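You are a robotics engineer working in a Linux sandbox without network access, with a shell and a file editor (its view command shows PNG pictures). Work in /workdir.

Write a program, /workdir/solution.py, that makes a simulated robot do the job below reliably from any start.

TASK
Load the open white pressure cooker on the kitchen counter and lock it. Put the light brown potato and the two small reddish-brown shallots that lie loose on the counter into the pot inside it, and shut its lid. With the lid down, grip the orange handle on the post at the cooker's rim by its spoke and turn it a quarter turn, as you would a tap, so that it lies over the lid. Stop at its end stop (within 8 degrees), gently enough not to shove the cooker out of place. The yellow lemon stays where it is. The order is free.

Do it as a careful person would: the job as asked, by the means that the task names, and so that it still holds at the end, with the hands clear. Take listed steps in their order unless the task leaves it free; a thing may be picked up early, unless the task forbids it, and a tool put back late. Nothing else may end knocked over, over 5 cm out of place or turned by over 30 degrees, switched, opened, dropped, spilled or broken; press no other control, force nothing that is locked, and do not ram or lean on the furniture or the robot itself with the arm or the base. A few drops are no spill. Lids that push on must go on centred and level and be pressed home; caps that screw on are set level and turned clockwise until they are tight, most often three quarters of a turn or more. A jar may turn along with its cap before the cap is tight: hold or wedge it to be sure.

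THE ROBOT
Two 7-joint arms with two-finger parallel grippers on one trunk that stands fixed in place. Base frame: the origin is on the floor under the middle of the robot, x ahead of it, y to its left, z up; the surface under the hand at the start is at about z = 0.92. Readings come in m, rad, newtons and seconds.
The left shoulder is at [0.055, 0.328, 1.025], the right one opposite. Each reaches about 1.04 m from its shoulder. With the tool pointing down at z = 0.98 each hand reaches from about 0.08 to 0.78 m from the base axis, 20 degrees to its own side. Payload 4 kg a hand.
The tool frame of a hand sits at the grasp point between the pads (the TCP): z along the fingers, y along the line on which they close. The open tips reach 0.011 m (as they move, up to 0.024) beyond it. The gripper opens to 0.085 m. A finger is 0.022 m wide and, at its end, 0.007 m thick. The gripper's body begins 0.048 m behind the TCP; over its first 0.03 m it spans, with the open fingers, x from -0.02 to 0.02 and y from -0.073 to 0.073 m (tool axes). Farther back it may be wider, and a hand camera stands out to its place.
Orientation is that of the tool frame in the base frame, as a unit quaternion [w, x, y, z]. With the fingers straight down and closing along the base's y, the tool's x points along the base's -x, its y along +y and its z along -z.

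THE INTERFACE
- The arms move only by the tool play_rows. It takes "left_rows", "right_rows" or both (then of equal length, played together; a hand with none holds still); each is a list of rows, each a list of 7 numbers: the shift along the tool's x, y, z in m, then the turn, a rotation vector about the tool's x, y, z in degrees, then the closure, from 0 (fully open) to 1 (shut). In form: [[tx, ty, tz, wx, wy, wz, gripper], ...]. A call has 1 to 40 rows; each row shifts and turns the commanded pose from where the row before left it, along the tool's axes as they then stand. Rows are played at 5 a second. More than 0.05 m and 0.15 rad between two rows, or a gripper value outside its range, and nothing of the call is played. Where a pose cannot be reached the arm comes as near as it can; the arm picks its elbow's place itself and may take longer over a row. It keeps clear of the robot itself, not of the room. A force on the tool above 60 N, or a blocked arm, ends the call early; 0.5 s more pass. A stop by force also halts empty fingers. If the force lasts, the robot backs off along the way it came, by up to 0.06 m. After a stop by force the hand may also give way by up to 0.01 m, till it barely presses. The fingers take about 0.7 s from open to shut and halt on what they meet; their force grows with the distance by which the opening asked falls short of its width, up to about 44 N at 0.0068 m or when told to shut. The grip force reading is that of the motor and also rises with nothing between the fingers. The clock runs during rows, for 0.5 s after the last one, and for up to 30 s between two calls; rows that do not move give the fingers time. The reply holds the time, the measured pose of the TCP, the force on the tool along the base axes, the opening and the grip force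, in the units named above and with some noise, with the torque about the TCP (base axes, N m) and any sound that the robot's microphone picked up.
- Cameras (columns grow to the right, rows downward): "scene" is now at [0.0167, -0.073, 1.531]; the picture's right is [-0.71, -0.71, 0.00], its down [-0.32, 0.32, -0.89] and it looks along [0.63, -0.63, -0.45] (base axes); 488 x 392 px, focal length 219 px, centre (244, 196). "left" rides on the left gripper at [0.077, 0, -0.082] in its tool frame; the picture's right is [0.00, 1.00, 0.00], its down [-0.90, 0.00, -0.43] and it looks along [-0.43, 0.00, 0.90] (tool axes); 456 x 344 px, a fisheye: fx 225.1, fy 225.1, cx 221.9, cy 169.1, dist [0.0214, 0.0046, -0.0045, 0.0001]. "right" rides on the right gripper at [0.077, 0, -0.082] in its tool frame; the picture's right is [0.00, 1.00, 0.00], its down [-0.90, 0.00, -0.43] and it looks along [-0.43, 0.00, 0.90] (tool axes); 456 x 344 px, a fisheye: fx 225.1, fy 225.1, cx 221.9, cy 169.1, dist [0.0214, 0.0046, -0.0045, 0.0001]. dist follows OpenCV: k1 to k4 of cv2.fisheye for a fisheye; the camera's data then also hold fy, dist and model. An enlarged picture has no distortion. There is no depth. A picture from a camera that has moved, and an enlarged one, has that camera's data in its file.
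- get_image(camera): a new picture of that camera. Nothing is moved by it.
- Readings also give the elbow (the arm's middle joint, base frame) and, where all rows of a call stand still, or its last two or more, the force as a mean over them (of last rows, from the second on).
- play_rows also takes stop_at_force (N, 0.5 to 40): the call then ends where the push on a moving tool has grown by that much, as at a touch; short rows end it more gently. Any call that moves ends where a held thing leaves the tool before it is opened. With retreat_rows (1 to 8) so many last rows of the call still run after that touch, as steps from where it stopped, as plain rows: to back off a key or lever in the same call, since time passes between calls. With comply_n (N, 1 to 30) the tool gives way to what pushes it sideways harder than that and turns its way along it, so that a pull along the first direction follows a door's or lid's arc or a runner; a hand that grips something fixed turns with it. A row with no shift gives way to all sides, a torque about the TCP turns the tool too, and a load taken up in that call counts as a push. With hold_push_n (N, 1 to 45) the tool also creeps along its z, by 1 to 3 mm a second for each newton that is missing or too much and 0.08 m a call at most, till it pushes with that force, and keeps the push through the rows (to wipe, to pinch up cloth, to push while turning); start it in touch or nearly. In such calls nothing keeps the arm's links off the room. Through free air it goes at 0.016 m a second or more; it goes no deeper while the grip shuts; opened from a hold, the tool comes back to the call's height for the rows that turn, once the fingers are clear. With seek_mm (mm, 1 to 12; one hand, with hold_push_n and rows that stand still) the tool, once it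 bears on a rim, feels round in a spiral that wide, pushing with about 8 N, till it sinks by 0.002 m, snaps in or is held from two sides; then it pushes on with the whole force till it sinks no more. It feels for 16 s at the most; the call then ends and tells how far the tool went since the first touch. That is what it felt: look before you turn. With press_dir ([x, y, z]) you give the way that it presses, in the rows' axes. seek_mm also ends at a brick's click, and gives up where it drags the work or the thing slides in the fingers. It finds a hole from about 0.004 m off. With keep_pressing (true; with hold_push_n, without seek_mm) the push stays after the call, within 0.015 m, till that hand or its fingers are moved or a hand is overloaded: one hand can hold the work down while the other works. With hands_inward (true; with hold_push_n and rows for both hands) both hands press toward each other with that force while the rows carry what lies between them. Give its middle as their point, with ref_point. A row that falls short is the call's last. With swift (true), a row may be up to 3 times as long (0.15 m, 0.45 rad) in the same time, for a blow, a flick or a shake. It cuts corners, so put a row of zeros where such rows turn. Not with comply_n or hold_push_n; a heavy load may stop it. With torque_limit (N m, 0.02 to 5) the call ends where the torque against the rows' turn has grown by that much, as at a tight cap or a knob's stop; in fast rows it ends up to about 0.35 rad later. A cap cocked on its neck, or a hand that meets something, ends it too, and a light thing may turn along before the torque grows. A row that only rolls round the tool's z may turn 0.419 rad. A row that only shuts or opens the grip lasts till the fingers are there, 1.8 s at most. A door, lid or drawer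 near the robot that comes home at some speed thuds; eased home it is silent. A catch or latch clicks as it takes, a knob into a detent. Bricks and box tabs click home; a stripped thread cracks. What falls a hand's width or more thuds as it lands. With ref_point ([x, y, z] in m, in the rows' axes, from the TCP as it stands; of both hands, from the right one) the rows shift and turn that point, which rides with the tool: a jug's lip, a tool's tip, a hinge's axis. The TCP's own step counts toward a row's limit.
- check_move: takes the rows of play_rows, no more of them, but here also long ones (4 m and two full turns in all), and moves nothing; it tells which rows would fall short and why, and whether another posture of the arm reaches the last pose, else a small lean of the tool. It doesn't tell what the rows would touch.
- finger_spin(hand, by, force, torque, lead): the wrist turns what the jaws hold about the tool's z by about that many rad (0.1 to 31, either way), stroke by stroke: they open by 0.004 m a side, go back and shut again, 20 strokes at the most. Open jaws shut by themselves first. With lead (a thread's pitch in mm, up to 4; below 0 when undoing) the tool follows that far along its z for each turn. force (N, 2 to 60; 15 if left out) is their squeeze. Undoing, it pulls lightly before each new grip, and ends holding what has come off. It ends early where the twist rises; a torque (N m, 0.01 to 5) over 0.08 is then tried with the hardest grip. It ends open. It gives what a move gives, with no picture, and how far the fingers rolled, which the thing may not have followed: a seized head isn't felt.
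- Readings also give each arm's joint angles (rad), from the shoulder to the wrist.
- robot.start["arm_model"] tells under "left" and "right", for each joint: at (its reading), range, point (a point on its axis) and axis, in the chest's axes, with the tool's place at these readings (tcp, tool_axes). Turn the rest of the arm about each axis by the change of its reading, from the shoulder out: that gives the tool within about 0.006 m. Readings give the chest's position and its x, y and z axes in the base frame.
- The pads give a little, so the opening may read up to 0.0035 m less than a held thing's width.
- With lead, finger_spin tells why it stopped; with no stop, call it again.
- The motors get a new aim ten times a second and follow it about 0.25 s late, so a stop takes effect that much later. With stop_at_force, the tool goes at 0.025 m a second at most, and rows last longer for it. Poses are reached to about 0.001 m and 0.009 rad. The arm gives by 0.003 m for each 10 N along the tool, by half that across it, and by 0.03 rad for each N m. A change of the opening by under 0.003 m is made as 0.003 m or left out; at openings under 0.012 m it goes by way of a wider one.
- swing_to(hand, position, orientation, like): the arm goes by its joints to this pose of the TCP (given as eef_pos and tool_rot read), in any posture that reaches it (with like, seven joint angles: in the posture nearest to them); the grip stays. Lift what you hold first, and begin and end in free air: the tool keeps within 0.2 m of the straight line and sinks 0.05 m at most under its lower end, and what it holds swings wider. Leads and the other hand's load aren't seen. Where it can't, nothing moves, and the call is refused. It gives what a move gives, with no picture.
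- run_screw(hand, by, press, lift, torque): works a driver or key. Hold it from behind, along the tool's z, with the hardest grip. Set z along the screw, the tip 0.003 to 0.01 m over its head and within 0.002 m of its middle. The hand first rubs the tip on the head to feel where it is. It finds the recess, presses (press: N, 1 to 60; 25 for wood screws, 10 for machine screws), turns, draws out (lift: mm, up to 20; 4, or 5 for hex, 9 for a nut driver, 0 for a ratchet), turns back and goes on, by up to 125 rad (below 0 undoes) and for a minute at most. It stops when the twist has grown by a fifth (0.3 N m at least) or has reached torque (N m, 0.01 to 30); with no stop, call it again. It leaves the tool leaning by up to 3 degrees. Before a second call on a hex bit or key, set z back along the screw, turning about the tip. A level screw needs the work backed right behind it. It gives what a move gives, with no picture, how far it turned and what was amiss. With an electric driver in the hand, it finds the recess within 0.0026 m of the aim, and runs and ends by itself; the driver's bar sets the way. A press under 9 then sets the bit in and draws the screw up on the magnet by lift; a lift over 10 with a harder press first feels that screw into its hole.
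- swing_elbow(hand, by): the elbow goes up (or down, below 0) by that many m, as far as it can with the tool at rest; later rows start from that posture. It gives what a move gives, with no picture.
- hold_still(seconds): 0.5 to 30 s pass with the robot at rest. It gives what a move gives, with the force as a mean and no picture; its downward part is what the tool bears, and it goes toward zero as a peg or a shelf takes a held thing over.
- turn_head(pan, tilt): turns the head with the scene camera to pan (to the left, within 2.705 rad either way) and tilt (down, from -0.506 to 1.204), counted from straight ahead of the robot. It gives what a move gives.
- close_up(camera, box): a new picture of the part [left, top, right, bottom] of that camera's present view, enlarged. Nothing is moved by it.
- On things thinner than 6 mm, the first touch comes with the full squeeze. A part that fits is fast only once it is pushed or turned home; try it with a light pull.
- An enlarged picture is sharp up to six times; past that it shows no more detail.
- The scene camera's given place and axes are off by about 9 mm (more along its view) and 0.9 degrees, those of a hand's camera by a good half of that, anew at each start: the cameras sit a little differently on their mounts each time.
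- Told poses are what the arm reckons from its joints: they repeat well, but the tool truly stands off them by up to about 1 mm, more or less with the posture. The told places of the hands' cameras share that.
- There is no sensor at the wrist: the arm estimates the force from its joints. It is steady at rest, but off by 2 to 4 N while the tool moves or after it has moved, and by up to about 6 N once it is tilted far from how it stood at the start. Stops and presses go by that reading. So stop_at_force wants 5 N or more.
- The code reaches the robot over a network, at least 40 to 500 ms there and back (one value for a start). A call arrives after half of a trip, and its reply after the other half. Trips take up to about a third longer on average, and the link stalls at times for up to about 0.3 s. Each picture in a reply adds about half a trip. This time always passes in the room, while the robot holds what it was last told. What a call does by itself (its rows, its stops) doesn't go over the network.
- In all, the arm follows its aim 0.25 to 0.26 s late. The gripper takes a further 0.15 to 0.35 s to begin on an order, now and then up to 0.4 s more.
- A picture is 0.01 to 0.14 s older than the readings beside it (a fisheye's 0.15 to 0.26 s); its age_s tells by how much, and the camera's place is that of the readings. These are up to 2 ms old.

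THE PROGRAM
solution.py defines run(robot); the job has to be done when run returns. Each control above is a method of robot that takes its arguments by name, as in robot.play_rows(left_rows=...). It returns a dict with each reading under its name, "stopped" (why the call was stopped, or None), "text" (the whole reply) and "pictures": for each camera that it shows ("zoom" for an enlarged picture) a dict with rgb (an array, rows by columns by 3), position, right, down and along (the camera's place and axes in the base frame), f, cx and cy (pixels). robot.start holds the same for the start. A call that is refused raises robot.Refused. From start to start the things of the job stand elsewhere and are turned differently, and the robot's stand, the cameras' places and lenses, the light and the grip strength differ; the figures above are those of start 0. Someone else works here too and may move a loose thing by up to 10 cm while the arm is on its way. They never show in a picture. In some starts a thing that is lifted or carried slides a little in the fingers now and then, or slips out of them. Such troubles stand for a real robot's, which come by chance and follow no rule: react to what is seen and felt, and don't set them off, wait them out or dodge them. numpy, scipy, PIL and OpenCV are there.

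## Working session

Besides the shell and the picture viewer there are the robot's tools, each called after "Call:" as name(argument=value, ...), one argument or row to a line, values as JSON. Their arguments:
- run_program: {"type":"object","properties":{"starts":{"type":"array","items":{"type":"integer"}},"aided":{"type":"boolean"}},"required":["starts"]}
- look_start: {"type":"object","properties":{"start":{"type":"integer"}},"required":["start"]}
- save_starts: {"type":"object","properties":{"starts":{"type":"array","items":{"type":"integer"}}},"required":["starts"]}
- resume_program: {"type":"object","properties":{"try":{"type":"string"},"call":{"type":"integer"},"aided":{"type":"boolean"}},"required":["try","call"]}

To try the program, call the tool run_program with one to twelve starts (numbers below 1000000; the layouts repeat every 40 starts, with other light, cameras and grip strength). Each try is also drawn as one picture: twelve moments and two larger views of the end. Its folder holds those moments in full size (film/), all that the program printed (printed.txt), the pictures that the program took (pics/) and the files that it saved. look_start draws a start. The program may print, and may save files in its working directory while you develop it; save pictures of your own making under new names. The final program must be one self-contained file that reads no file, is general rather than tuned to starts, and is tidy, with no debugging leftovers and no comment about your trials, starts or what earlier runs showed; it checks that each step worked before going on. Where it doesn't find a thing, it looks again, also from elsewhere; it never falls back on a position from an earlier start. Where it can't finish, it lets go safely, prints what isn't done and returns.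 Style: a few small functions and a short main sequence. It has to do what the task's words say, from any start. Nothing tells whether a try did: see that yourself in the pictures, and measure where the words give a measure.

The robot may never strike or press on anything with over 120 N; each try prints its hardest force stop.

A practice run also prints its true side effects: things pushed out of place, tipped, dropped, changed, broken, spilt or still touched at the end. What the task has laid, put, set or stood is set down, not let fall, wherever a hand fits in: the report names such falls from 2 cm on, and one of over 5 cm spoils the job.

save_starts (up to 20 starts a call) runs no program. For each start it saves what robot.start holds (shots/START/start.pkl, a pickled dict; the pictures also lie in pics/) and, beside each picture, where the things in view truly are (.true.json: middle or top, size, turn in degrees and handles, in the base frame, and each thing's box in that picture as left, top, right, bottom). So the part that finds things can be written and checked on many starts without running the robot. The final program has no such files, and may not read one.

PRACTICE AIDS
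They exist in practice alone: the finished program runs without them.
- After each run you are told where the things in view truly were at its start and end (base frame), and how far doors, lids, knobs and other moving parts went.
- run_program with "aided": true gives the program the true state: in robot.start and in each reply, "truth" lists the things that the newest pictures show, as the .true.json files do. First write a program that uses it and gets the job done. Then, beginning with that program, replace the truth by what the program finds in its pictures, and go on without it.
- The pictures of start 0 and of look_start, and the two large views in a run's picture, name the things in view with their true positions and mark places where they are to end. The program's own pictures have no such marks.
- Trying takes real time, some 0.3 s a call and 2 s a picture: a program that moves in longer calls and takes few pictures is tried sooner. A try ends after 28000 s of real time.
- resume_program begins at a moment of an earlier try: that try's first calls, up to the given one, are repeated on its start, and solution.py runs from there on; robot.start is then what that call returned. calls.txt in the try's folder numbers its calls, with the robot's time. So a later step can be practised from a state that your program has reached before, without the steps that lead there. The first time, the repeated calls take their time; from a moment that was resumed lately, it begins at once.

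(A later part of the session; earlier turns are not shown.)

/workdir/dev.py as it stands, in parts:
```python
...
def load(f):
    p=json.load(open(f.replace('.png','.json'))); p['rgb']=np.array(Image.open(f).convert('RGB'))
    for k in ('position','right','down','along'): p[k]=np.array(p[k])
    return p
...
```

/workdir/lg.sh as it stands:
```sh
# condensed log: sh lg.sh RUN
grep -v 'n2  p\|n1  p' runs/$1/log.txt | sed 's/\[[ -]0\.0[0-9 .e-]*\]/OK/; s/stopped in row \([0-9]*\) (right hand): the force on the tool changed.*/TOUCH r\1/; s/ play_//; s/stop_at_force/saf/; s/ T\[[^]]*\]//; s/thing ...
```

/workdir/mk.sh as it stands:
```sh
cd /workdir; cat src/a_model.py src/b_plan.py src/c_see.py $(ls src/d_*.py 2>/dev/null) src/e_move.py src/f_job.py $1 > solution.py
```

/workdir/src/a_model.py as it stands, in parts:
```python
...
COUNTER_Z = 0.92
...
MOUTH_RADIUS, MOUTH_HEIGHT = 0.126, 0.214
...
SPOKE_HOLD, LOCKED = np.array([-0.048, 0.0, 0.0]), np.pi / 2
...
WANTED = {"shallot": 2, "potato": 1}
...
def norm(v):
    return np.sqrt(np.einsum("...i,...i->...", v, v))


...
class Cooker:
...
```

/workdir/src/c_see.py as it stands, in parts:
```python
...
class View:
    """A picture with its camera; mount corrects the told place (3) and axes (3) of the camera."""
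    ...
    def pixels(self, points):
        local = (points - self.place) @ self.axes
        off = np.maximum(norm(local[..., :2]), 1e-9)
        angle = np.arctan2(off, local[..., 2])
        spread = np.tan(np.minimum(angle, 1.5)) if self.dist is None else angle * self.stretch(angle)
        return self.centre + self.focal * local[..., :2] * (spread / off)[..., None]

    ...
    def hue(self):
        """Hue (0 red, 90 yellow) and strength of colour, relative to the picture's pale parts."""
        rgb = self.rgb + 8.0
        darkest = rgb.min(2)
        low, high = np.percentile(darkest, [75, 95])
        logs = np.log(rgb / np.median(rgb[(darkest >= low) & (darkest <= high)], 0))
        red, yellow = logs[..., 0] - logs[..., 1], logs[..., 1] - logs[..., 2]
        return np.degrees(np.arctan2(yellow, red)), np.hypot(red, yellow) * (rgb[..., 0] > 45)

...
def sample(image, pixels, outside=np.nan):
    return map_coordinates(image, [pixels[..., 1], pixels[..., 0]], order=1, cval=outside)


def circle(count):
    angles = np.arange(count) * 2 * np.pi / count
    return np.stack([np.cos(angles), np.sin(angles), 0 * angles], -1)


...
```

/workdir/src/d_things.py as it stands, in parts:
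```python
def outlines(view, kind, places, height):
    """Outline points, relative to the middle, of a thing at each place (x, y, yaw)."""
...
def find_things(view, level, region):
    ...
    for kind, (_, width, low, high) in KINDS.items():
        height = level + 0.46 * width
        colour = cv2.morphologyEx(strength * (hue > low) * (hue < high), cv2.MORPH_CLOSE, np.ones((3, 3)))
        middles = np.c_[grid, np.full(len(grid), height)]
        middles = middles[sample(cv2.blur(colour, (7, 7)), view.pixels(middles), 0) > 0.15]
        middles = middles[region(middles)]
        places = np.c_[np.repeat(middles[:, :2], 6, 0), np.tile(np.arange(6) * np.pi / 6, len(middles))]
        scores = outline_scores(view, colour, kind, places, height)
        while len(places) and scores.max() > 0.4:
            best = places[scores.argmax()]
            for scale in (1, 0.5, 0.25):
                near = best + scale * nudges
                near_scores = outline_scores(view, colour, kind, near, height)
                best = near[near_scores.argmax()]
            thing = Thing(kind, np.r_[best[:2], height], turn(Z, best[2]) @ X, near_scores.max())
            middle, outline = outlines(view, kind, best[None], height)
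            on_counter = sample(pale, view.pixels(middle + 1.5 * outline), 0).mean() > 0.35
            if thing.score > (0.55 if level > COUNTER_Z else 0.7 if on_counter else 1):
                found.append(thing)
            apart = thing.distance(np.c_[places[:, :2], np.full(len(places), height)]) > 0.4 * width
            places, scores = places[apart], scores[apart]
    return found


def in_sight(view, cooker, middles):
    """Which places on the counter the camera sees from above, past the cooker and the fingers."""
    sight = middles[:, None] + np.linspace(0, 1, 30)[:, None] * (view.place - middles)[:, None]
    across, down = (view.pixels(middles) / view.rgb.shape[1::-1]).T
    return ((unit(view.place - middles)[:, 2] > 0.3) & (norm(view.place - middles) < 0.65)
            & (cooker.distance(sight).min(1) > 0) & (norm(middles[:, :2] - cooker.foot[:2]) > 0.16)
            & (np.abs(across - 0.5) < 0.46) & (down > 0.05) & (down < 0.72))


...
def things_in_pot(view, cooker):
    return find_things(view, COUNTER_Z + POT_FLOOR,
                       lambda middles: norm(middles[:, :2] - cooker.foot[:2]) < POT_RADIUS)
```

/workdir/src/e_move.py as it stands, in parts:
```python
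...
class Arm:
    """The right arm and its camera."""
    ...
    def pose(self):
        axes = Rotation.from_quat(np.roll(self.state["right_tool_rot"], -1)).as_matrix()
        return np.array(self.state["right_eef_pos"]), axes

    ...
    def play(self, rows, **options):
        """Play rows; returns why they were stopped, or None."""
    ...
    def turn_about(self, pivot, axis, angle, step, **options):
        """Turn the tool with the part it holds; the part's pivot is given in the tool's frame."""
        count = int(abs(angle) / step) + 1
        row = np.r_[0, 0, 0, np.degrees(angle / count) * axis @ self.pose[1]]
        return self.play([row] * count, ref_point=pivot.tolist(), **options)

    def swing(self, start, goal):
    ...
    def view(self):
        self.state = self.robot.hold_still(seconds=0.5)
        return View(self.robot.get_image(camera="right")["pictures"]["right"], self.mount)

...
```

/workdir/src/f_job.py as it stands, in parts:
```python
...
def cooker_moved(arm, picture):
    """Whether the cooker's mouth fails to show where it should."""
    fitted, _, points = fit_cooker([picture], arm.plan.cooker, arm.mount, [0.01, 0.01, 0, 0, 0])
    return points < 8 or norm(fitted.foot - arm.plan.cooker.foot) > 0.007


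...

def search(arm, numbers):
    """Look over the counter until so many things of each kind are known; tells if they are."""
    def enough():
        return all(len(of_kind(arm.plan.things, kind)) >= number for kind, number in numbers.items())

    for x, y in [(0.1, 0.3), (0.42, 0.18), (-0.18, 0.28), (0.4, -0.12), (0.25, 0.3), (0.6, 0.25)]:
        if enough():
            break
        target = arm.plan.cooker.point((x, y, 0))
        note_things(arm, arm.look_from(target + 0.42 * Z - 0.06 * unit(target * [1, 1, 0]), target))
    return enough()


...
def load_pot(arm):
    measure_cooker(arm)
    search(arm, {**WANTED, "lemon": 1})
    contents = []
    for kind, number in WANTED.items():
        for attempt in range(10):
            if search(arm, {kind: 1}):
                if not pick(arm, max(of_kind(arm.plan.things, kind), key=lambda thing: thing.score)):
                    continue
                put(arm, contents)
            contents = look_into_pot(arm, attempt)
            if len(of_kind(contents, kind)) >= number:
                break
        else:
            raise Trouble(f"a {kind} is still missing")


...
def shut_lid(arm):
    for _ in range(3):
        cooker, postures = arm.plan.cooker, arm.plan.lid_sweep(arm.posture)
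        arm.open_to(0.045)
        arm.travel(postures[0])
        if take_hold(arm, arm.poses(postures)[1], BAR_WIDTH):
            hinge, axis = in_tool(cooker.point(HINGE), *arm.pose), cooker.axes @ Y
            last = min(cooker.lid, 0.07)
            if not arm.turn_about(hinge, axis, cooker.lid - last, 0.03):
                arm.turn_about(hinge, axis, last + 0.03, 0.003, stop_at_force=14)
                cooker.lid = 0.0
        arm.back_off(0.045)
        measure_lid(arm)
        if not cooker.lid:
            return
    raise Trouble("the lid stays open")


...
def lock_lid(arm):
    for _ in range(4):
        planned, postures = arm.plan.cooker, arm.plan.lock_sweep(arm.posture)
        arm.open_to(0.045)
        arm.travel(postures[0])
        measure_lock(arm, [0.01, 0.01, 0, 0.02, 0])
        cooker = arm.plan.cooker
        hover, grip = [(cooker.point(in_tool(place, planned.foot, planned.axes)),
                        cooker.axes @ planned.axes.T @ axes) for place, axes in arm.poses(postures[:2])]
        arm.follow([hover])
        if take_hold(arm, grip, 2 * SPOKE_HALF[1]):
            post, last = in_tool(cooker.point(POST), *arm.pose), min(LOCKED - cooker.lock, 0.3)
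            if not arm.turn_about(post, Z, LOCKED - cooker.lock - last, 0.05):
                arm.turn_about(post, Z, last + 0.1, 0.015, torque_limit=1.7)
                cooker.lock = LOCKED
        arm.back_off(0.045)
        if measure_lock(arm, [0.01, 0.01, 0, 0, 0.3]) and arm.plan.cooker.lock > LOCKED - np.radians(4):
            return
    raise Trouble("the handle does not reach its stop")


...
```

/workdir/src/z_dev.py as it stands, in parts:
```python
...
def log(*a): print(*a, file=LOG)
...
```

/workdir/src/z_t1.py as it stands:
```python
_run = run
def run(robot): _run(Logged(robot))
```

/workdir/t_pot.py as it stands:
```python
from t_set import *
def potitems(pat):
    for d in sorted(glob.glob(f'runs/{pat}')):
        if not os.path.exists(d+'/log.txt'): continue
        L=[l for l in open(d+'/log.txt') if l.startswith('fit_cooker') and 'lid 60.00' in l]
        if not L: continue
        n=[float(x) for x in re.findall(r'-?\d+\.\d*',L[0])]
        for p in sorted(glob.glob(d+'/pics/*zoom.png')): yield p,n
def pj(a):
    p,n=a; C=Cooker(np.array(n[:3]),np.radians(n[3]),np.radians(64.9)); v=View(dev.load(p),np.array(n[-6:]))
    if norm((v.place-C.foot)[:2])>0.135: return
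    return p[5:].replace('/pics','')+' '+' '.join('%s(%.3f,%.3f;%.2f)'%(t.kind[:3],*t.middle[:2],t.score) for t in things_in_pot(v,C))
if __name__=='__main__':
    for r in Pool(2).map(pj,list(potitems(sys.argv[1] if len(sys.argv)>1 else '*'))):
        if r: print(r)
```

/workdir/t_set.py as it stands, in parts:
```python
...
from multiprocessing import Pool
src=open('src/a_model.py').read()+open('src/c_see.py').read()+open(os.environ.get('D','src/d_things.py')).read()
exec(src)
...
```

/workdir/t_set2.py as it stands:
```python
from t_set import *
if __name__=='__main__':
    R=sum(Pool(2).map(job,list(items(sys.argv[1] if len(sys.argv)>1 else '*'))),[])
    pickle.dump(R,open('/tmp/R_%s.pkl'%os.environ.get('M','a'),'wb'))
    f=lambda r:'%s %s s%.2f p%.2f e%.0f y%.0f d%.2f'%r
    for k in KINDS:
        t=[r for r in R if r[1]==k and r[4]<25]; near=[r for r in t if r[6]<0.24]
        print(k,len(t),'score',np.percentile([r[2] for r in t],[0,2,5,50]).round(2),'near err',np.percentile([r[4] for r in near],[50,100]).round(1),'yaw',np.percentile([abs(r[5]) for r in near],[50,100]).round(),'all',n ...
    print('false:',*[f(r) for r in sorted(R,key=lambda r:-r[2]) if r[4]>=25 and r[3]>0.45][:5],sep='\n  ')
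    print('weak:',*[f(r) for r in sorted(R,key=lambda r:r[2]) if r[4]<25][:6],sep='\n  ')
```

```bash
cd /workdir && python3 - <<'EOF'
def sub(f,a,b):
    s=open(f).read(); assert s.count(a)==1,(f,a); open(f,'w').write(s.replace(a,b))
sub('src/d_things.py','''            on_counter = sample(pale, view.pixels(middle + 1.5 * outline), 0).mean() > 0.35
            if thing.score > (0.55 if level > COUNTER_Z else 0.7 if on_counter else 1):
''','''            counter_around = sample(pale, view.pixels(middle + 1.5 * outline), 0).mean()
            if thing.score > (0.55 if level > COUNTER_Z else 1.03 - counter_around / 2):
''')
sub('src/d_things.py','(norm(view.place - middles) < 0.65)','(norm(view.place - middles) < 0.6)')
sub('src/f_job.py','''[0.01, 0.01, 0, 0, 0])
    return points < 8 or norm(fitted.foot - arm.plan.cooker.foot) > 0.007''','''[0.01, 0.01, 0.003, 0, 0])
    return points < 8 or norm((fitted.foot - arm.plan.cooker.foot)[:2]) > 0.007''')
sub('src/f_job.py','def search(arm, numbers):','def search(arm, numbers, height):')
sub('src/f_job.py','target + 0.42 * Z - 0.06','target + height * Z - 0.06')
sub('src/f_job.py','search(arm, {**WANTED, "lemon": 1})','search(arm, {**WANTED, "lemon": 1}, 0.42)')
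sub('src/f_job.py','search(arm, {kind: 1}):','search(arm, {kind: 1}, 0.42 - 0.04 * (attempt % 3)):')
sub('src/e_move.py','''        """Turn the tool with the part it holds; the part's pivot is given in the tool's frame."""
        count = int(abs(angle) / step) + 1
        row = np.r_[0, 0, 0, np.degrees(angle / count) * axis @ self.pose[1]]
        return self.play([row] * count, ref_point=pivot.tolist(), **options)
''','''        """Turn the held part about its pivot (tool frame); returns how far the tool turned."""
        count, axes = int(abs(angle) / step) + 1, self.pose[1]
        row = np.r_[0, 0, 0, np.degrees(angle / count) * axis @ axes]
        self.play([row] * count, ref_point=pivot.tolist(), **options)
        return Rotation.from_matrix(self.pose[1] @ axes.T).as_rotvec() @ axis
''')
sub('src/f_job.py','''            last = min(cooker.lid, 0.07)
            if not arm.turn_about(hinge, axis, cooker.lid - last, 0.03):
                arm.turn_about(hinge, axis, last + 0.03, 0.003, stop_at_force=14)
                cooker.lid = 0.0
''','''            last = min(cooker.lid, 0.07)
            turned = arm.turn_about(hinge, axis, cooker.lid - last, 0.03)
            if not arm.state["stopped"]:
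                turned += arm.turn_about(hinge, axis, last + 0.03, 0.003, stop_at_force=14)
            cooker.lid = max(cooker.lid - turned, 0.0)
''')
sub('src/f_job.py','''            if not arm.turn_about(post, Z, LOCKED - cooker.lock - last, 0.05):
                arm.turn_about(post, Z, last + 0.1, 0.015, torque_limit=1.7)
                cooker.lock = LOCKED
''','''            turned = arm.turn_about(post, Z, LOCKED - cooker.lock - last, 0.05)
            if not arm.state["stopped"]:
                turned += arm.turn_about(post, Z, last + 0.1, 0.015, torque_limit=1.7)
            cooker.lock = min(cooker.lock + turned, LOCKED)
''')
EOF
cat > src/z_fault2.py <<'EOF'


# practice only: faults of my own making, to exercise the recovery code
_put, _turn_about, _n = put, Arm.turn_about, Counter()
def put(arm, contents):
    _n['put'] += 1
    if _n['put'] in (1, 3):
        log('FAULT cooker estimate off'); arm.plan.cooker.foot = arm.plan.cooker.foot + [0.015, 0.015, 0]
    return _put(arm, contents)
def turn_about(self, pivot, axis, angle, step, **o):
    key = 'lock' if axis[2] > 0.9 else 'lid'; _n[key] += 1
    if _n[key] == 1:
        log('FAULT', key, 'stops short'); r = _turn_about(self, pivot, axis, angle * 0.5, step, **o); self.state = dict(self.state, stopped='fault'); return r
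    return _turn_about(self, pivot, axis, angle, step, **o)
Arm.turn_about = turn_about
EOF
sh mk.sh "src/z_dev.py src/z_fault2.py src/z_t1.py"; python3 -c "import solution" && rm -f log.txt
```

```text
(no output)
```

Call:
run_program(
  starts=[128,127],
)

```text
start 128: the program ran to its end; ended at 580 s after 263 calls; force stops 0; side effects: none; picture: runs/023_start128/film.png
truly, at the start (base frame, m): potato middle [0.614, -0.258, 0.942], turned 45.0 degrees; cooker pot middle [0.566, -0.707, 1.041], turned 135.0 degrees; shallot middle [0.492, -0.419, 0.934], turned -101.0 degrees; shallot middle [0.811, -0.371, 0.934], turned 155.0 degrees; pressure cooker lid middle [0.491, -0.782, 1.304], turned to 64.9 degrees (shut 0.0, open 85.0); pressure cooker lid lock middle [0.429, -0.6, 1.183], turned to 0.0 degrees (shut 0.0, open 90.0); lemon middle [0.686, -0.224, 0.944]; pressure cooker programme dial middle [0.697, -0.576, 1.045], turned to 0.0 degrees (shut 0.0, open 210.0); pressure cooker middle [0.563, -0.71, 1.032], turned 135.0 degrees
truly, at the end (base frame, m): potato middle [0.534, -0.74, 0.98], turned -139.0 degrees; shallot middle [0.583, -0.758, 0.972], turned 88.0 degrees; pressure cooker lid middle [0.566, -0.706, 1.161], turned to -0.0 degrees (shut 0.0, open 85.0); pressure cooker lid lock middle [0.459, -0.6, 1.183], turned to 90.0 degrees (shut 0.0, open 90.0); pressure cooker steam valve middle [0.559, -0.728, 1.199], slid to 0.0 (shut 0.0, open 0.02)
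truly, parts that move: pressure cooker lid turns from 0 (shut) to 85 (open) degrees: 64.9 at the start, -0 to 64.9 on the way, -0 at the end; pressure cooker lid lock turns from 0 (shut) to 90 (open) degrees: 0 at the start, 0 to 90 on the way, 90 at the end; pressure cooker programme dial turns from 0 (shut) to 210 (open) degrees: 0 at the start, 0 to 0 on the way, 0 at the end; pressure cooker start button slides from 0 (shut) to 2 (open) mm: -0 at the start, -0 to -0 on the way, -0 at the end; pressure cooker steam valve slides from 0 (shut) to 20 (open) mm: 0 at the start, 0 to 0 on the way, 0 at the end
The cooker is loaded, shut and locked.

start 127: the program ran to its end; ended at 577 s after 256 calls; force stops 0; side effects: none; picture: runs/023_start127/film.png
truly, at the start (base frame, m): potato middle [0.896, -0.293, 0.942], turned -19.0 degrees; cooker pot middle [0.672, -0.672, 1.041], turned 135.0 degrees; shallot middle [0.587, -0.407, 0.934], turned 6.0 degrees; shallot middle [0.582, -0.221, 0.934], turned 39.0 degrees; pressure cooker lid middle [0.597, -0.747, 1.304], turned to 64.9 degrees (shut 0.0, open 85.0)
truly, at the end (base frame, m): potato middle [0.656, -0.661, 0.981], turned -59.0 degrees; shallot middle [0.656, -0.738, 0.972], turned 47.0 degrees; shallot middle [0.728, -0.679, 0.972], turned -173.0 degrees; pressure cooker lid middle [0.672, -0.671, 1.161], turned to -0.0 degrees (shut 0.0, open 85.0); pressure cooker lid lock middle [0.565, -0.565, 1.183], turned to 90.0 degrees (shut 0.0, open 90.0); pressure cooker steam valve middle [0.665, -0.693, 1.199], slid to 0.0 (shut 0.0, open 0.02); rum bottle middle [0.212, -0.742, 1.496], turned 135.0 degrees
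truly, parts that move: pressure cooker lid turns from 0 (shut) to 85 (open) degrees: 64.9 at the start, -0 to 64.9 on the way, -0 at the end; pressure cooker lid lock turns from 0 (shut) to 90 (open) degrees: 0 at the start, 0 to 90 on the way, 90 at the end; pressure cooker programme dial turns from 0 (shut) to 210 (open) degrees: 0 at the start, 0 to 0 on the way, 0 at the end; pressure cooker start button slides from 0 (shut) to 2 (open) mm: -0 at the start, -0 to -0 on the way, -0 at the end; pressure cooker steam valve slides from 0 (shut) to 20 (open) mm: 0 at the start, 0 to 0 on the way, 0 at the end
The cooker is loaded, shut and locked.
```

```bash
cd /workdir && sh lg.sh 023_start128 | grep -v '^counter\|^grasp' | sed 's/\[[-0-9. ]*\] \([0-9]*\)$/\1/' | cut -c1-150; echo; sh lg.sh 023_start127 | grep  'FAULT\|lid_angle\|lock [1-9]\|heard\|False' | sed 's/\[[-0-9. ]*\] \([0-9]*\)$/\1/' | cut -c1-150
```

```text
spot_cooker -> C(0.5640,-0.7040,0.9200,yaw 47.00,lid 0.00,lock 0.00)
fit_cooker -> C(0.5664,-0.7099,0.9213,yaw 44.93,lid 60.00,lock 0.00) OK 298
lid_angle -> 1.126 0.663
#42 t79 n8 {'saf': 8} p[ 0.4932 -0.421   0.9445] F[ 0. -0. -0.] w0.0651 
#44 t83 n7  p[ 0.4944 -0.4198  1.0057] F[ 1. -1.  0.] w0.0301 
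pick -> True
FAULT cooker estimate off
fit_cooker -> C(0.5661,-0.7109,0.9197,yaw 44.93,lid 64.50,lock 0.00) OK 45
spot_cooker -> C(0.5720,-0.7080,0.9200,yaw 48.00,lid 0.00,lock 0.00)
fit_cooker -> C(0.5671,-0.7103,0.9193,yaw 45.23,lid 60.00,lock 0.00) 294
lid_angle -> 1.130 0.682
#86 t174 n14 {'saf': 12} p[ 0.6088 -0.7311  1.0286] F[-0. -2.  0.] w0.0287 
#87 t176 n5 {'saf': 6} p[ 0.6122 -0.7306  0.991 ] F[-1. -1.  1.] w0.0287 TOUCH r5
#89 t183 n24  p[ 0.6078 -0.7322  1.2097] F[-1. -2.  0.] w0.0473 
fit_cooker -> C(0.5666,-0.7098,0.9190,yaw 45.23,lid 64.75,lock 0.00) 67
things_in_pot -> sha(0.622,-0.731,24;0.99)
pick -> False
#112 t238 n8 {'saf': 8} p[ 0.8015 -0.3646  0.943 ] F[-1. -4.  2.] w0.0651 
#114 t242 n7  p[ 0.7748 -0.3667  1.001 ] F[-1. -5.  3.] w0.0318 
pick -> True
fit_cooker -> C(0.5665,-0.7123,0.9182,yaw 45.23,lid 64.75,lock 0.00) 22
#121 t267 n14 {'saf': 12} p[ 0.5746 -0.7579  1.0295] F[-0. -1.  0.] w0.0311 
#122 t270 n5 {'saf': 6} p[ 0.5743 -0.7578  0.993 ] F[-1. -2. -0.] w0.0311 TOUCH r5
#124 t276 n24  p[ 0.5823 -0.7558  1.2103] F[-3. -2. -0.] w0.0497 
fit_cooker -> C(0.5664,-0.7101,0.9167,yaw 45.23,lid 64.75,lock 0.00) 72
things_in_pot -> sha(0.585,-0.759,90;0.95) sha(0.618,-0.730,19;0.68)
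pick -> False
#142 t317 n8 {'saf': 8} p[ 0.6143 -0.2594  0.9461] F[ 1. -0.  0.] w0.0851 
#144 t321 n7  p[ 0.6128 -0.26    1.007 ] F[-0. -1. -0.] w0.0532 
pick -> True
FAULT cooker estimate off
fit_cooker -> C(0.5666,-0.7112,0.9165,yaw 45.23,lid 64.75,lock 0.00) 41
spot_cooker -> C(0.5640,-0.7040,0.9200,yaw 45.00,lid 0.00,lock 0.00)
fit_cooker -> C(0.5661,-0.7085,0.9215,yaw 45.35,lid 60.00,lock 0.00) OK 258
lid_angle -> 1.134 0.619
#186 t410 n14 {'saf': 12} p[ 0.5429 -0.7264  1.0263] F[-1. -0. -0.] w0.0522 
#187 t412 n5 {'saf': 6} p[ 0.5398 -0.7227  0.9942] F[ 0. -0.  1.] w0.0522 TOUCH r5
#189 t419 n24  p[ 0.5653 -0.7208  1.2055] F[-2. -1.  0.] w0.0707 
fit_cooker -> C(0.5665,-0.7090,0.9203,yaw 45.35,lid 65.00,lock 0.00) OK 74
things_in_pot -> sha(0.585,-0.759,88;0.95) sha(0.620,-0.730,24;0.77) pot(0.536,-0.738,30;0.97)
#200 t448 n5 {'saf': 8} p[ 0.475  -0.7939  1.426 ] F[-1. -4.  3.] w0.0448 
take_hold -> True
FAULT lid stops short
#202 t454 n18  p[ 0.5701 -0.6983  1.3684] F[ 0. -5.  4.] w0.0140 
#204 t457 n5  p[ 0.5351 -0.6533  1.4087] F[-1. -4.  1.] w0.0444 
lid_angle -> 0.589 0.713
#215 t486 n5 {'saf': 8} p[ 0.5701 -0.7002  1.3644] F[-1. -4.  3.] w0.0448 
take_hold -> True
#217 t492 n18  p[ 0.6287 -0.6409  1.2502] F[ 1. -4.  1.] w0.0136 
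#218 t499 n34 {'saf': 14} p[ 0.6341 -0.6352  1.2268] F[ 2. -8.  6.] w0.0136 
#220 t503 n5  p[ 0.6066 -0.6041  1.2804] F[-1. -3.  1.] w0.0451 
lid_angle -> -0.013 0.536
fit_cooker -> C(0.5659,-0.7088,0.9215,yaw 45.36,lid 0.00,lock 0.00) OK 16
#237 t537 n4 {'saf': 8} p[ 0.4093 -0.618   1.2114] F[ 0. -1. -0.] w0.0451 
take_hold -> True
FAULT lock stops short
#239 t542 n13  p[ 0.4344 -0.6321  1.2122] F[1. 1. 1.] w0.0213 
#241 t545 n5  p[ 0.4261 -0.6204  1.2807] F[-0. -2. -0.] w0.0448 
fit_cooker -> C(0.5669,-0.7091,0.9215,yaw 45.36,lid 0.00,lock 35.77) OK 16
fit_cooker -> C(0.5670,-0.7090,0.9215,yaw 45.39,lid 0.00,lock 35.77) OK 16
#251 t559 n4 {'saf': 8} p[ 0.4358 -0.6316  1.2121] F[-0. -0.  1.] w0.0448 
take_hold -> True
#253 t564 n13  p[ 0.4649 -0.6272  1.2124] F[2. 2. 2.] w0.0203 
#254 t569 n27 {'torque_limit': 1.7} p[ 0.4753 -0.619   1.2124] F[-4. -4.  1.] w0.0220 
#256 t573 n5  p[ 0.4626 -0.6095  1.2807] F[ 0. -1.  1.] w0.0451 
fit_cooker -> C(0.5676,-0.7085,0.9215,yaw 45.39,lid 0.00,lock 89.58) OK 16

lid_angle -> 1.130 0.660
FAULT cooker estimate off
lid_angle -> 1.126 0.659
pick -> False
FAULT cooker estimate off
lid_angle -> 1.130 0.647
FAULT lid stops short
lid_angle -> 0.585 0.708
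lid_angle -> -0.004 0.550
FAULT lock stops short
fit_cooker -> C(0.6730,-0.6711,0.9194,yaw 45.65,lid 0.00,lock 36.14) OK 16
fit_cooker -> C(0.6728,-0.6710,0.9194,yaw 45.64,lid 0.00,lock 36.14) OK 16
fit_cooker -> C(0.6738,-0.6700,0.9194,yaw 45.64,lid 0.00,lock 89.48) OK 16
```

```bash
cd /workdir && ls runs/023_start128/pics/*zoom.png | xargs -n1 basename | tr '\n' ' '; python3 - <<'EOF'
from PIL import Image
import glob
fs=['runs/023_start128/pics/'+f for f in []]
import re
Z=sorted(glob.glob('runs/023_start128/pics/*zoom.png'))
print(len(Z))
ims=[Image.open(Z[11]),Image.open(Z[17]),Image.open('runs/021_start46/pics/'+sorted(x.split('/')[-1] for x in glob.glob('runs/021_start46/pics/*zoom.png'))[6])]
W=Image.new('RGB',(456*3,456))
for k,i in enumerate(ims): W.paste(i,(456*k,0))
W.save('view/m.png')
EOF
```

```text
009_zoom.png 017_zoom.png 021_zoom.png 029_zoom.png 037_zoom.png 074_zoom.png 083_zoom.png 090_zoom.png 096_zoom.png 103_zoom.png 120_zoom.png 160_zoom.png 191_zoom.png 199_zoom.png 203_zoom.png 210_zoom.png 215_zoom.png 232_zoom.png 249_zoom.png 265_zoom.png 276_zoom.png 286_zoom.png 291_zoom.png 302_zoom.png 24
```

View /workdir/view/m.png

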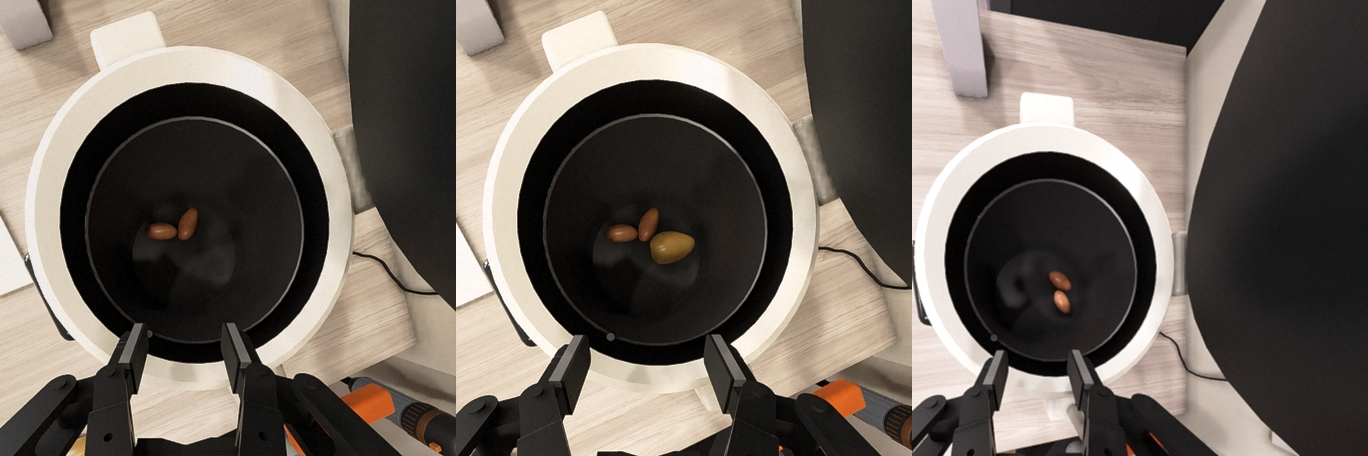

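```bash
cd /workdir && export OMP_NUM_THREADS=1 OPENBLAS_NUM_THREADS=1; sed 's/(0.55 if level/(0.3 if level/; s/scores.max() > 0.4:/scores.max() > 0.3:/' src/d_things.py > /tmp/d4.py; cat > t_side.py <<'EOF'
from t_pot import *
def sj(a):
    p,n=a; C=Cooker(np.array(n[:3]),np.radians(n[3]),np.radians(64.9)); pic=dev.load(p); v=View(pic,np.array(n[-6:]))
    if norm((v.place-C.foot)[:2])>0.135: return
    T=things_in_pot(v,C); extra=[t.score for t in T if t.score<0.6]
    if len(T)!=1: return [],extra
    t=T[0]; side=np.cross(Z,t.axis); side*=np.sign(side@(C.foot-t.middle)); out=[]
    m,o=outlines(v,'shallot',np.array([[*t.middle[:2],np.arctan2(t.axis[1],t.axis[0])]]),t.middle[2])
    mask=cv2.fillPoly(np.zeros(v.rgb.shape[:2],np.uint8),[v.pixels(m+1.03*o)[0].round().astype(np.int32)],1)
    for gain in (1,0.7):
        d=(v.pixels(t.middle+0.030*side)-v.pixels(t.middle)).round().astype(int)[::-1]
        rgb=np.where(np.roll(mask,d,(0,1))[...,None]>0,np.roll(pic['rgb'],d,(0,1))*gain,pic['rgb']).astype(np.uint8)
        out.append(sorted([round(x.score,2) for x in things_in_pot(View(dict(pic,rgb=rgb),np.array(n[-6:])),C)]))
    return out,extra
if __name__=='__main__':
    R=[r for r in Pool(2).map(sj,list(potitems('02*'))) if r]
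    print([[[float(x) for x in y] for y in r[0]] for r in R if r[0]]); print('extra',[r[1] for r in R if r[1]])
EOF
D=/tmp/d4.py python3 t_side.py
```

```text
[[[0.78, 0.82], [0.77, 0.84]], [[0.79, 0.83], [0.78, 0.84]], [[0.82, 0.85], [0.81, 0.83]], [[0.82, 0.83], [0.79, 0.85]], [[0.76, 0.8], [0.78, 0.82]], [[0.82, 0.83], [0.81, 0.83]], [[0.77, 0.8], [0.77, 0.8]], [[0.83, 0.87], [0.84, 0.84]], [[0.8, 0.84], [0.81, 0.84]], [[0.84, 0.84], [0.83, 0.85]], [[0.8, 0.82], [0.81, 0.82]], [[0.78, 0.8], [0.79, 0.81]], [[0.79, 0.85], [0.81, 0.82]], [[0.75, 0.81], [0.76, 0.81]], [[0.75, 0.83], [0.76, 0.77]], [[0.83, 0.85], [0.8, 0.87]], [[0.8, 0.82], [0.81, 0.82]], [[0.8, 0.81], [0.8, 0.81]], [[0.81, 0.85], [0.82, 0.83]], [[0.76, 0.8], [0.77, 0.82]], [[0.84, 0.84], [0.82, 0.86]], [[0.78, 0.82], [0.77, 0.83]], [[0.77, 0.78], [0.77, 0.8]], [[0.75], [0.74]], [[0.83, 0.85], [0.78, 0.86]]]
extra []
```

```bash
cd /workdir && export OMP_NUM_THREADS=1 OPENBLAS_NUM_THREADS=1; cat > t_side2.py <<'EOF'
from t_pot import *
from PIL import Image
out=[]
for p,n in potitems('023_start128'):
    if not re.search('120_|160_',p): continue
    C=Cooker(np.array(n[:3]),np.radians(n[3]),np.radians(64.9)); pic=dev.load(p); v=View(pic,np.array(n[-6:]))
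    T=things_in_pot(v,C); print(p,[(t.middle.round(3),round(t.score,2)) for t in T])
    h,s=v.hue(); c=v.pixels(T[0].middle).astype(int); sl=np.s_[c[1]-50:c[1]+50,c[0]-50:c[0]+50]
    g=lambda a:np.repeat(np.clip(a*255,0,255).astype(np.uint8)[...,None],3,2)
    print(np.percentile(h[sl][(s[sl]>0.4)],[5,25,50,75,95]))
    out.append(np.hstack([v.rgb[sl],g(s[sl]),g((s*(h>20)*(h<55))[sl]),g(h[sl]/90)]))
Image.fromarray(np.vstack(out)).resize((1200,600),Image.NEAREST).save('view/m.png')
EOF
D=/tmp/d4.py python3 t_side2.py
```

```text
runs/023_start128/pics/120_zoom.png [(array([ 0.622, -0.73 ,  0.974]), np.float64(0.99))]
[32.0098617  37.98454333 40.80030368 42.6693113  44.97292158]
runs/023_start128/pics/160_zoom.png [(array([ 0.584, -0.759,  0.974]), np.float64(0.95)), (array([ 0.621, -0.73 ,  0.974]), np.float64(0.7))]
[31.41533014 37.3974097  40.30191718 42.75263577 45.32727562]
```

View /workdir/view/m.png

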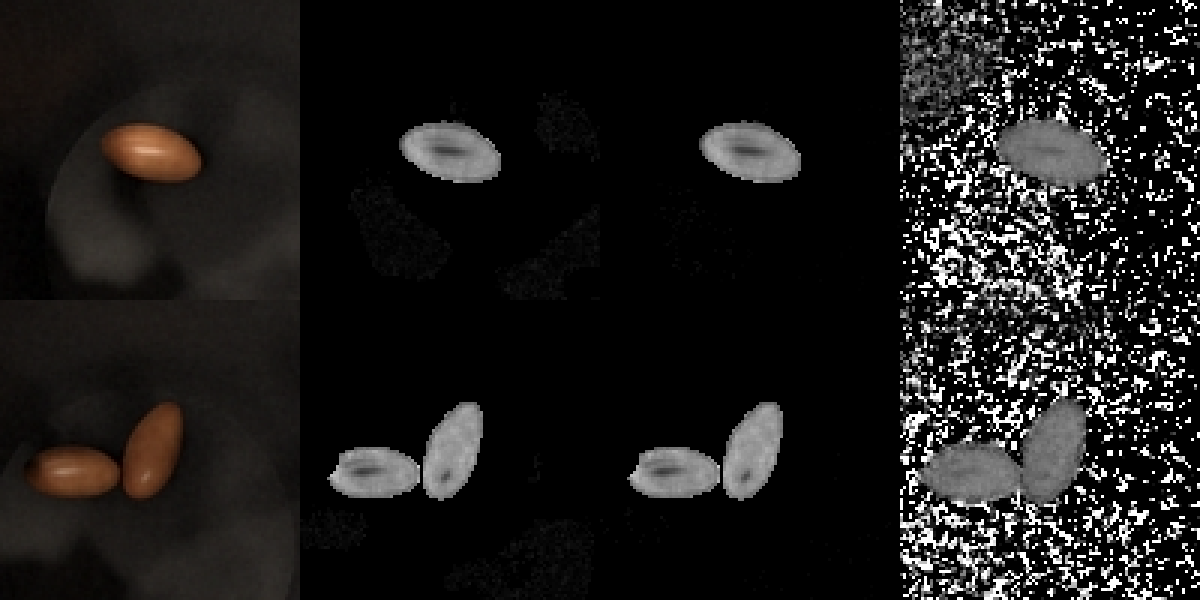

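```bash
cd /workdir && export OMP_NUM_THREADS=1 OPENBLAS_NUM_THREADS=1; cat > t_dark.py <<'EOF'
from t_pot import *
def dj(a):
    p,n=a; C=Cooker(np.array(n[:3]),np.radians(n[3]),np.radians(64.9)); pic=dev.load(p); m=np.array(n[-6:]); v=View(pic,m)
    if norm((v.place-C.foot)[:2])>0.135: return
    T=things_in_pot(v,C)
    if not T: return
    red=[float(sample(v.rgb[...,0].astype(float),v.pixels(t.middle+0.005*circle(8))).mean()) for t in T]
    # darken the inside of the pot only
    mask=cv2.fillPoly(np.zeros(v.rgb.shape[:2],np.uint8),[v.pixels(C.foot+MOUTH_HEIGHT*Z+0.12*circle(40)).round().astype(np.int32)],1)[...,None]>0
    res=[]
    for g in (0.5,0.33):
        rgb=np.where(mask,np.clip(pic['rgb']*g+np.random.normal(0,1.5,pic['rgb'].shape),0,255),pic['rgb']).astype(np.uint8)
        res.append(len([t for t in things_in_pot(View(dict(pic,rgb=rgb),m),C) if t.score>0.45])-len(T))
    return min(t.score for t in T),min(red),*res
if __name__=='__main__':
    A=np.array([r for r in Pool(2).map(dj,list(potitems('02*'))) if r])
    print(len(A),'score',np.percentile(A[:,0],[0,3,10,50]).round(2),'red',np.percentile(A[:,1],[0,3,10,50]).round(),'missed when darkened',(A[:,2:]<0).sum(0),'extra',(A[:,2:]>0).sum(0))
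EOF
D=/tmp/d4.py python3 t_dark.py
sed -i 's/np.hypot(red, yellow) \* (rgb\[..., 0\] > 45)/np.hypot(red, yellow) * (rgb[..., 0] > 26)/' src/c_see.py; D=/tmp/d4.py python3 t_dark.py
sed 's/            counter_around = /            thing.share = counter_around = /' src/d_things.py > /tmp/d3.py; M=n D=/tmp/d3.py python3 t_set2.py '02[02]*'
```

```text
76 score [0.66 0.76 0.88 0.96] red [101. 113. 125. 151.] missed when darkened [ 1 18] extra [1 1]
76 score [0.32 0.74 0.82 0.93] red [101. 113. 124. 150.] missed when darkened [1 1] extra [ 0 11]
shallot 100 score [0.58 0.72 0.75 0.89] near err [1.7 6. ] yaw [ 2. 10.] all [1.8 4.9 8.9] [ 2. 12. 66.]
potato 57 score [0.7  0.72 0.77 0.94] near err [ 2.9 19.4] yaw [ 9. 32.] all [ 4.   9.1 19.4] [ 9. 15. 32.]
lemon 63 score [0.7  0.74 0.79 0.99] near err [2.7 7.7] yaw [ 6. 17.] all [ 2.9 10.6 13.8] [ 8. 19. 69.]
false:
  022_start131/090_right.png lemon s0.71 p0.75 e30 y59 d0.48
  022_start138/059_right.png potato s0.62 p1.00 e38 y47 d0.46
weak:
  020_start60/005_right.png shallot s0.58 p1.00 e5 y38 d0.60
  020_start50/051_right.png lemon s0.70 p0.67 e11 y-11 d0.33
  022_start136/098_right.png potato s0.70 p0.71 e19 y-32 d0.20
  022_start135/047_right.png shallot s0.72 p1.00 e3 y-1 d0.40
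  022_start128/043_right.png shallot s0.72 p1.00 e4 y1 d0.59
  022_start132/061_right.png potato s0.72 p0.79 e4 y-2 d0.22
```

```bash
cd /workdir && export OMP_NUM_THREADS=1 OPENBLAS_NUM_THREADS=1; sed -i 's/(rgb\[..., 0\] > 26)/(rgb[..., 0] > 36)/' src/c_see.py; D=/tmp/d4.py python3 t_dark.py; sed -i 's/(0.55 if level/(0.5 if level/' src/d_things.py; sh mk.sh "src/z_dev.py src/z_t1.py"; grep -c FAULT solution.py
```

```text
76 score [0.66 0.77 0.85 0.94] red [101. 113. 125. 151.] missed when darkened [1 1] extra [1 3]
0
```

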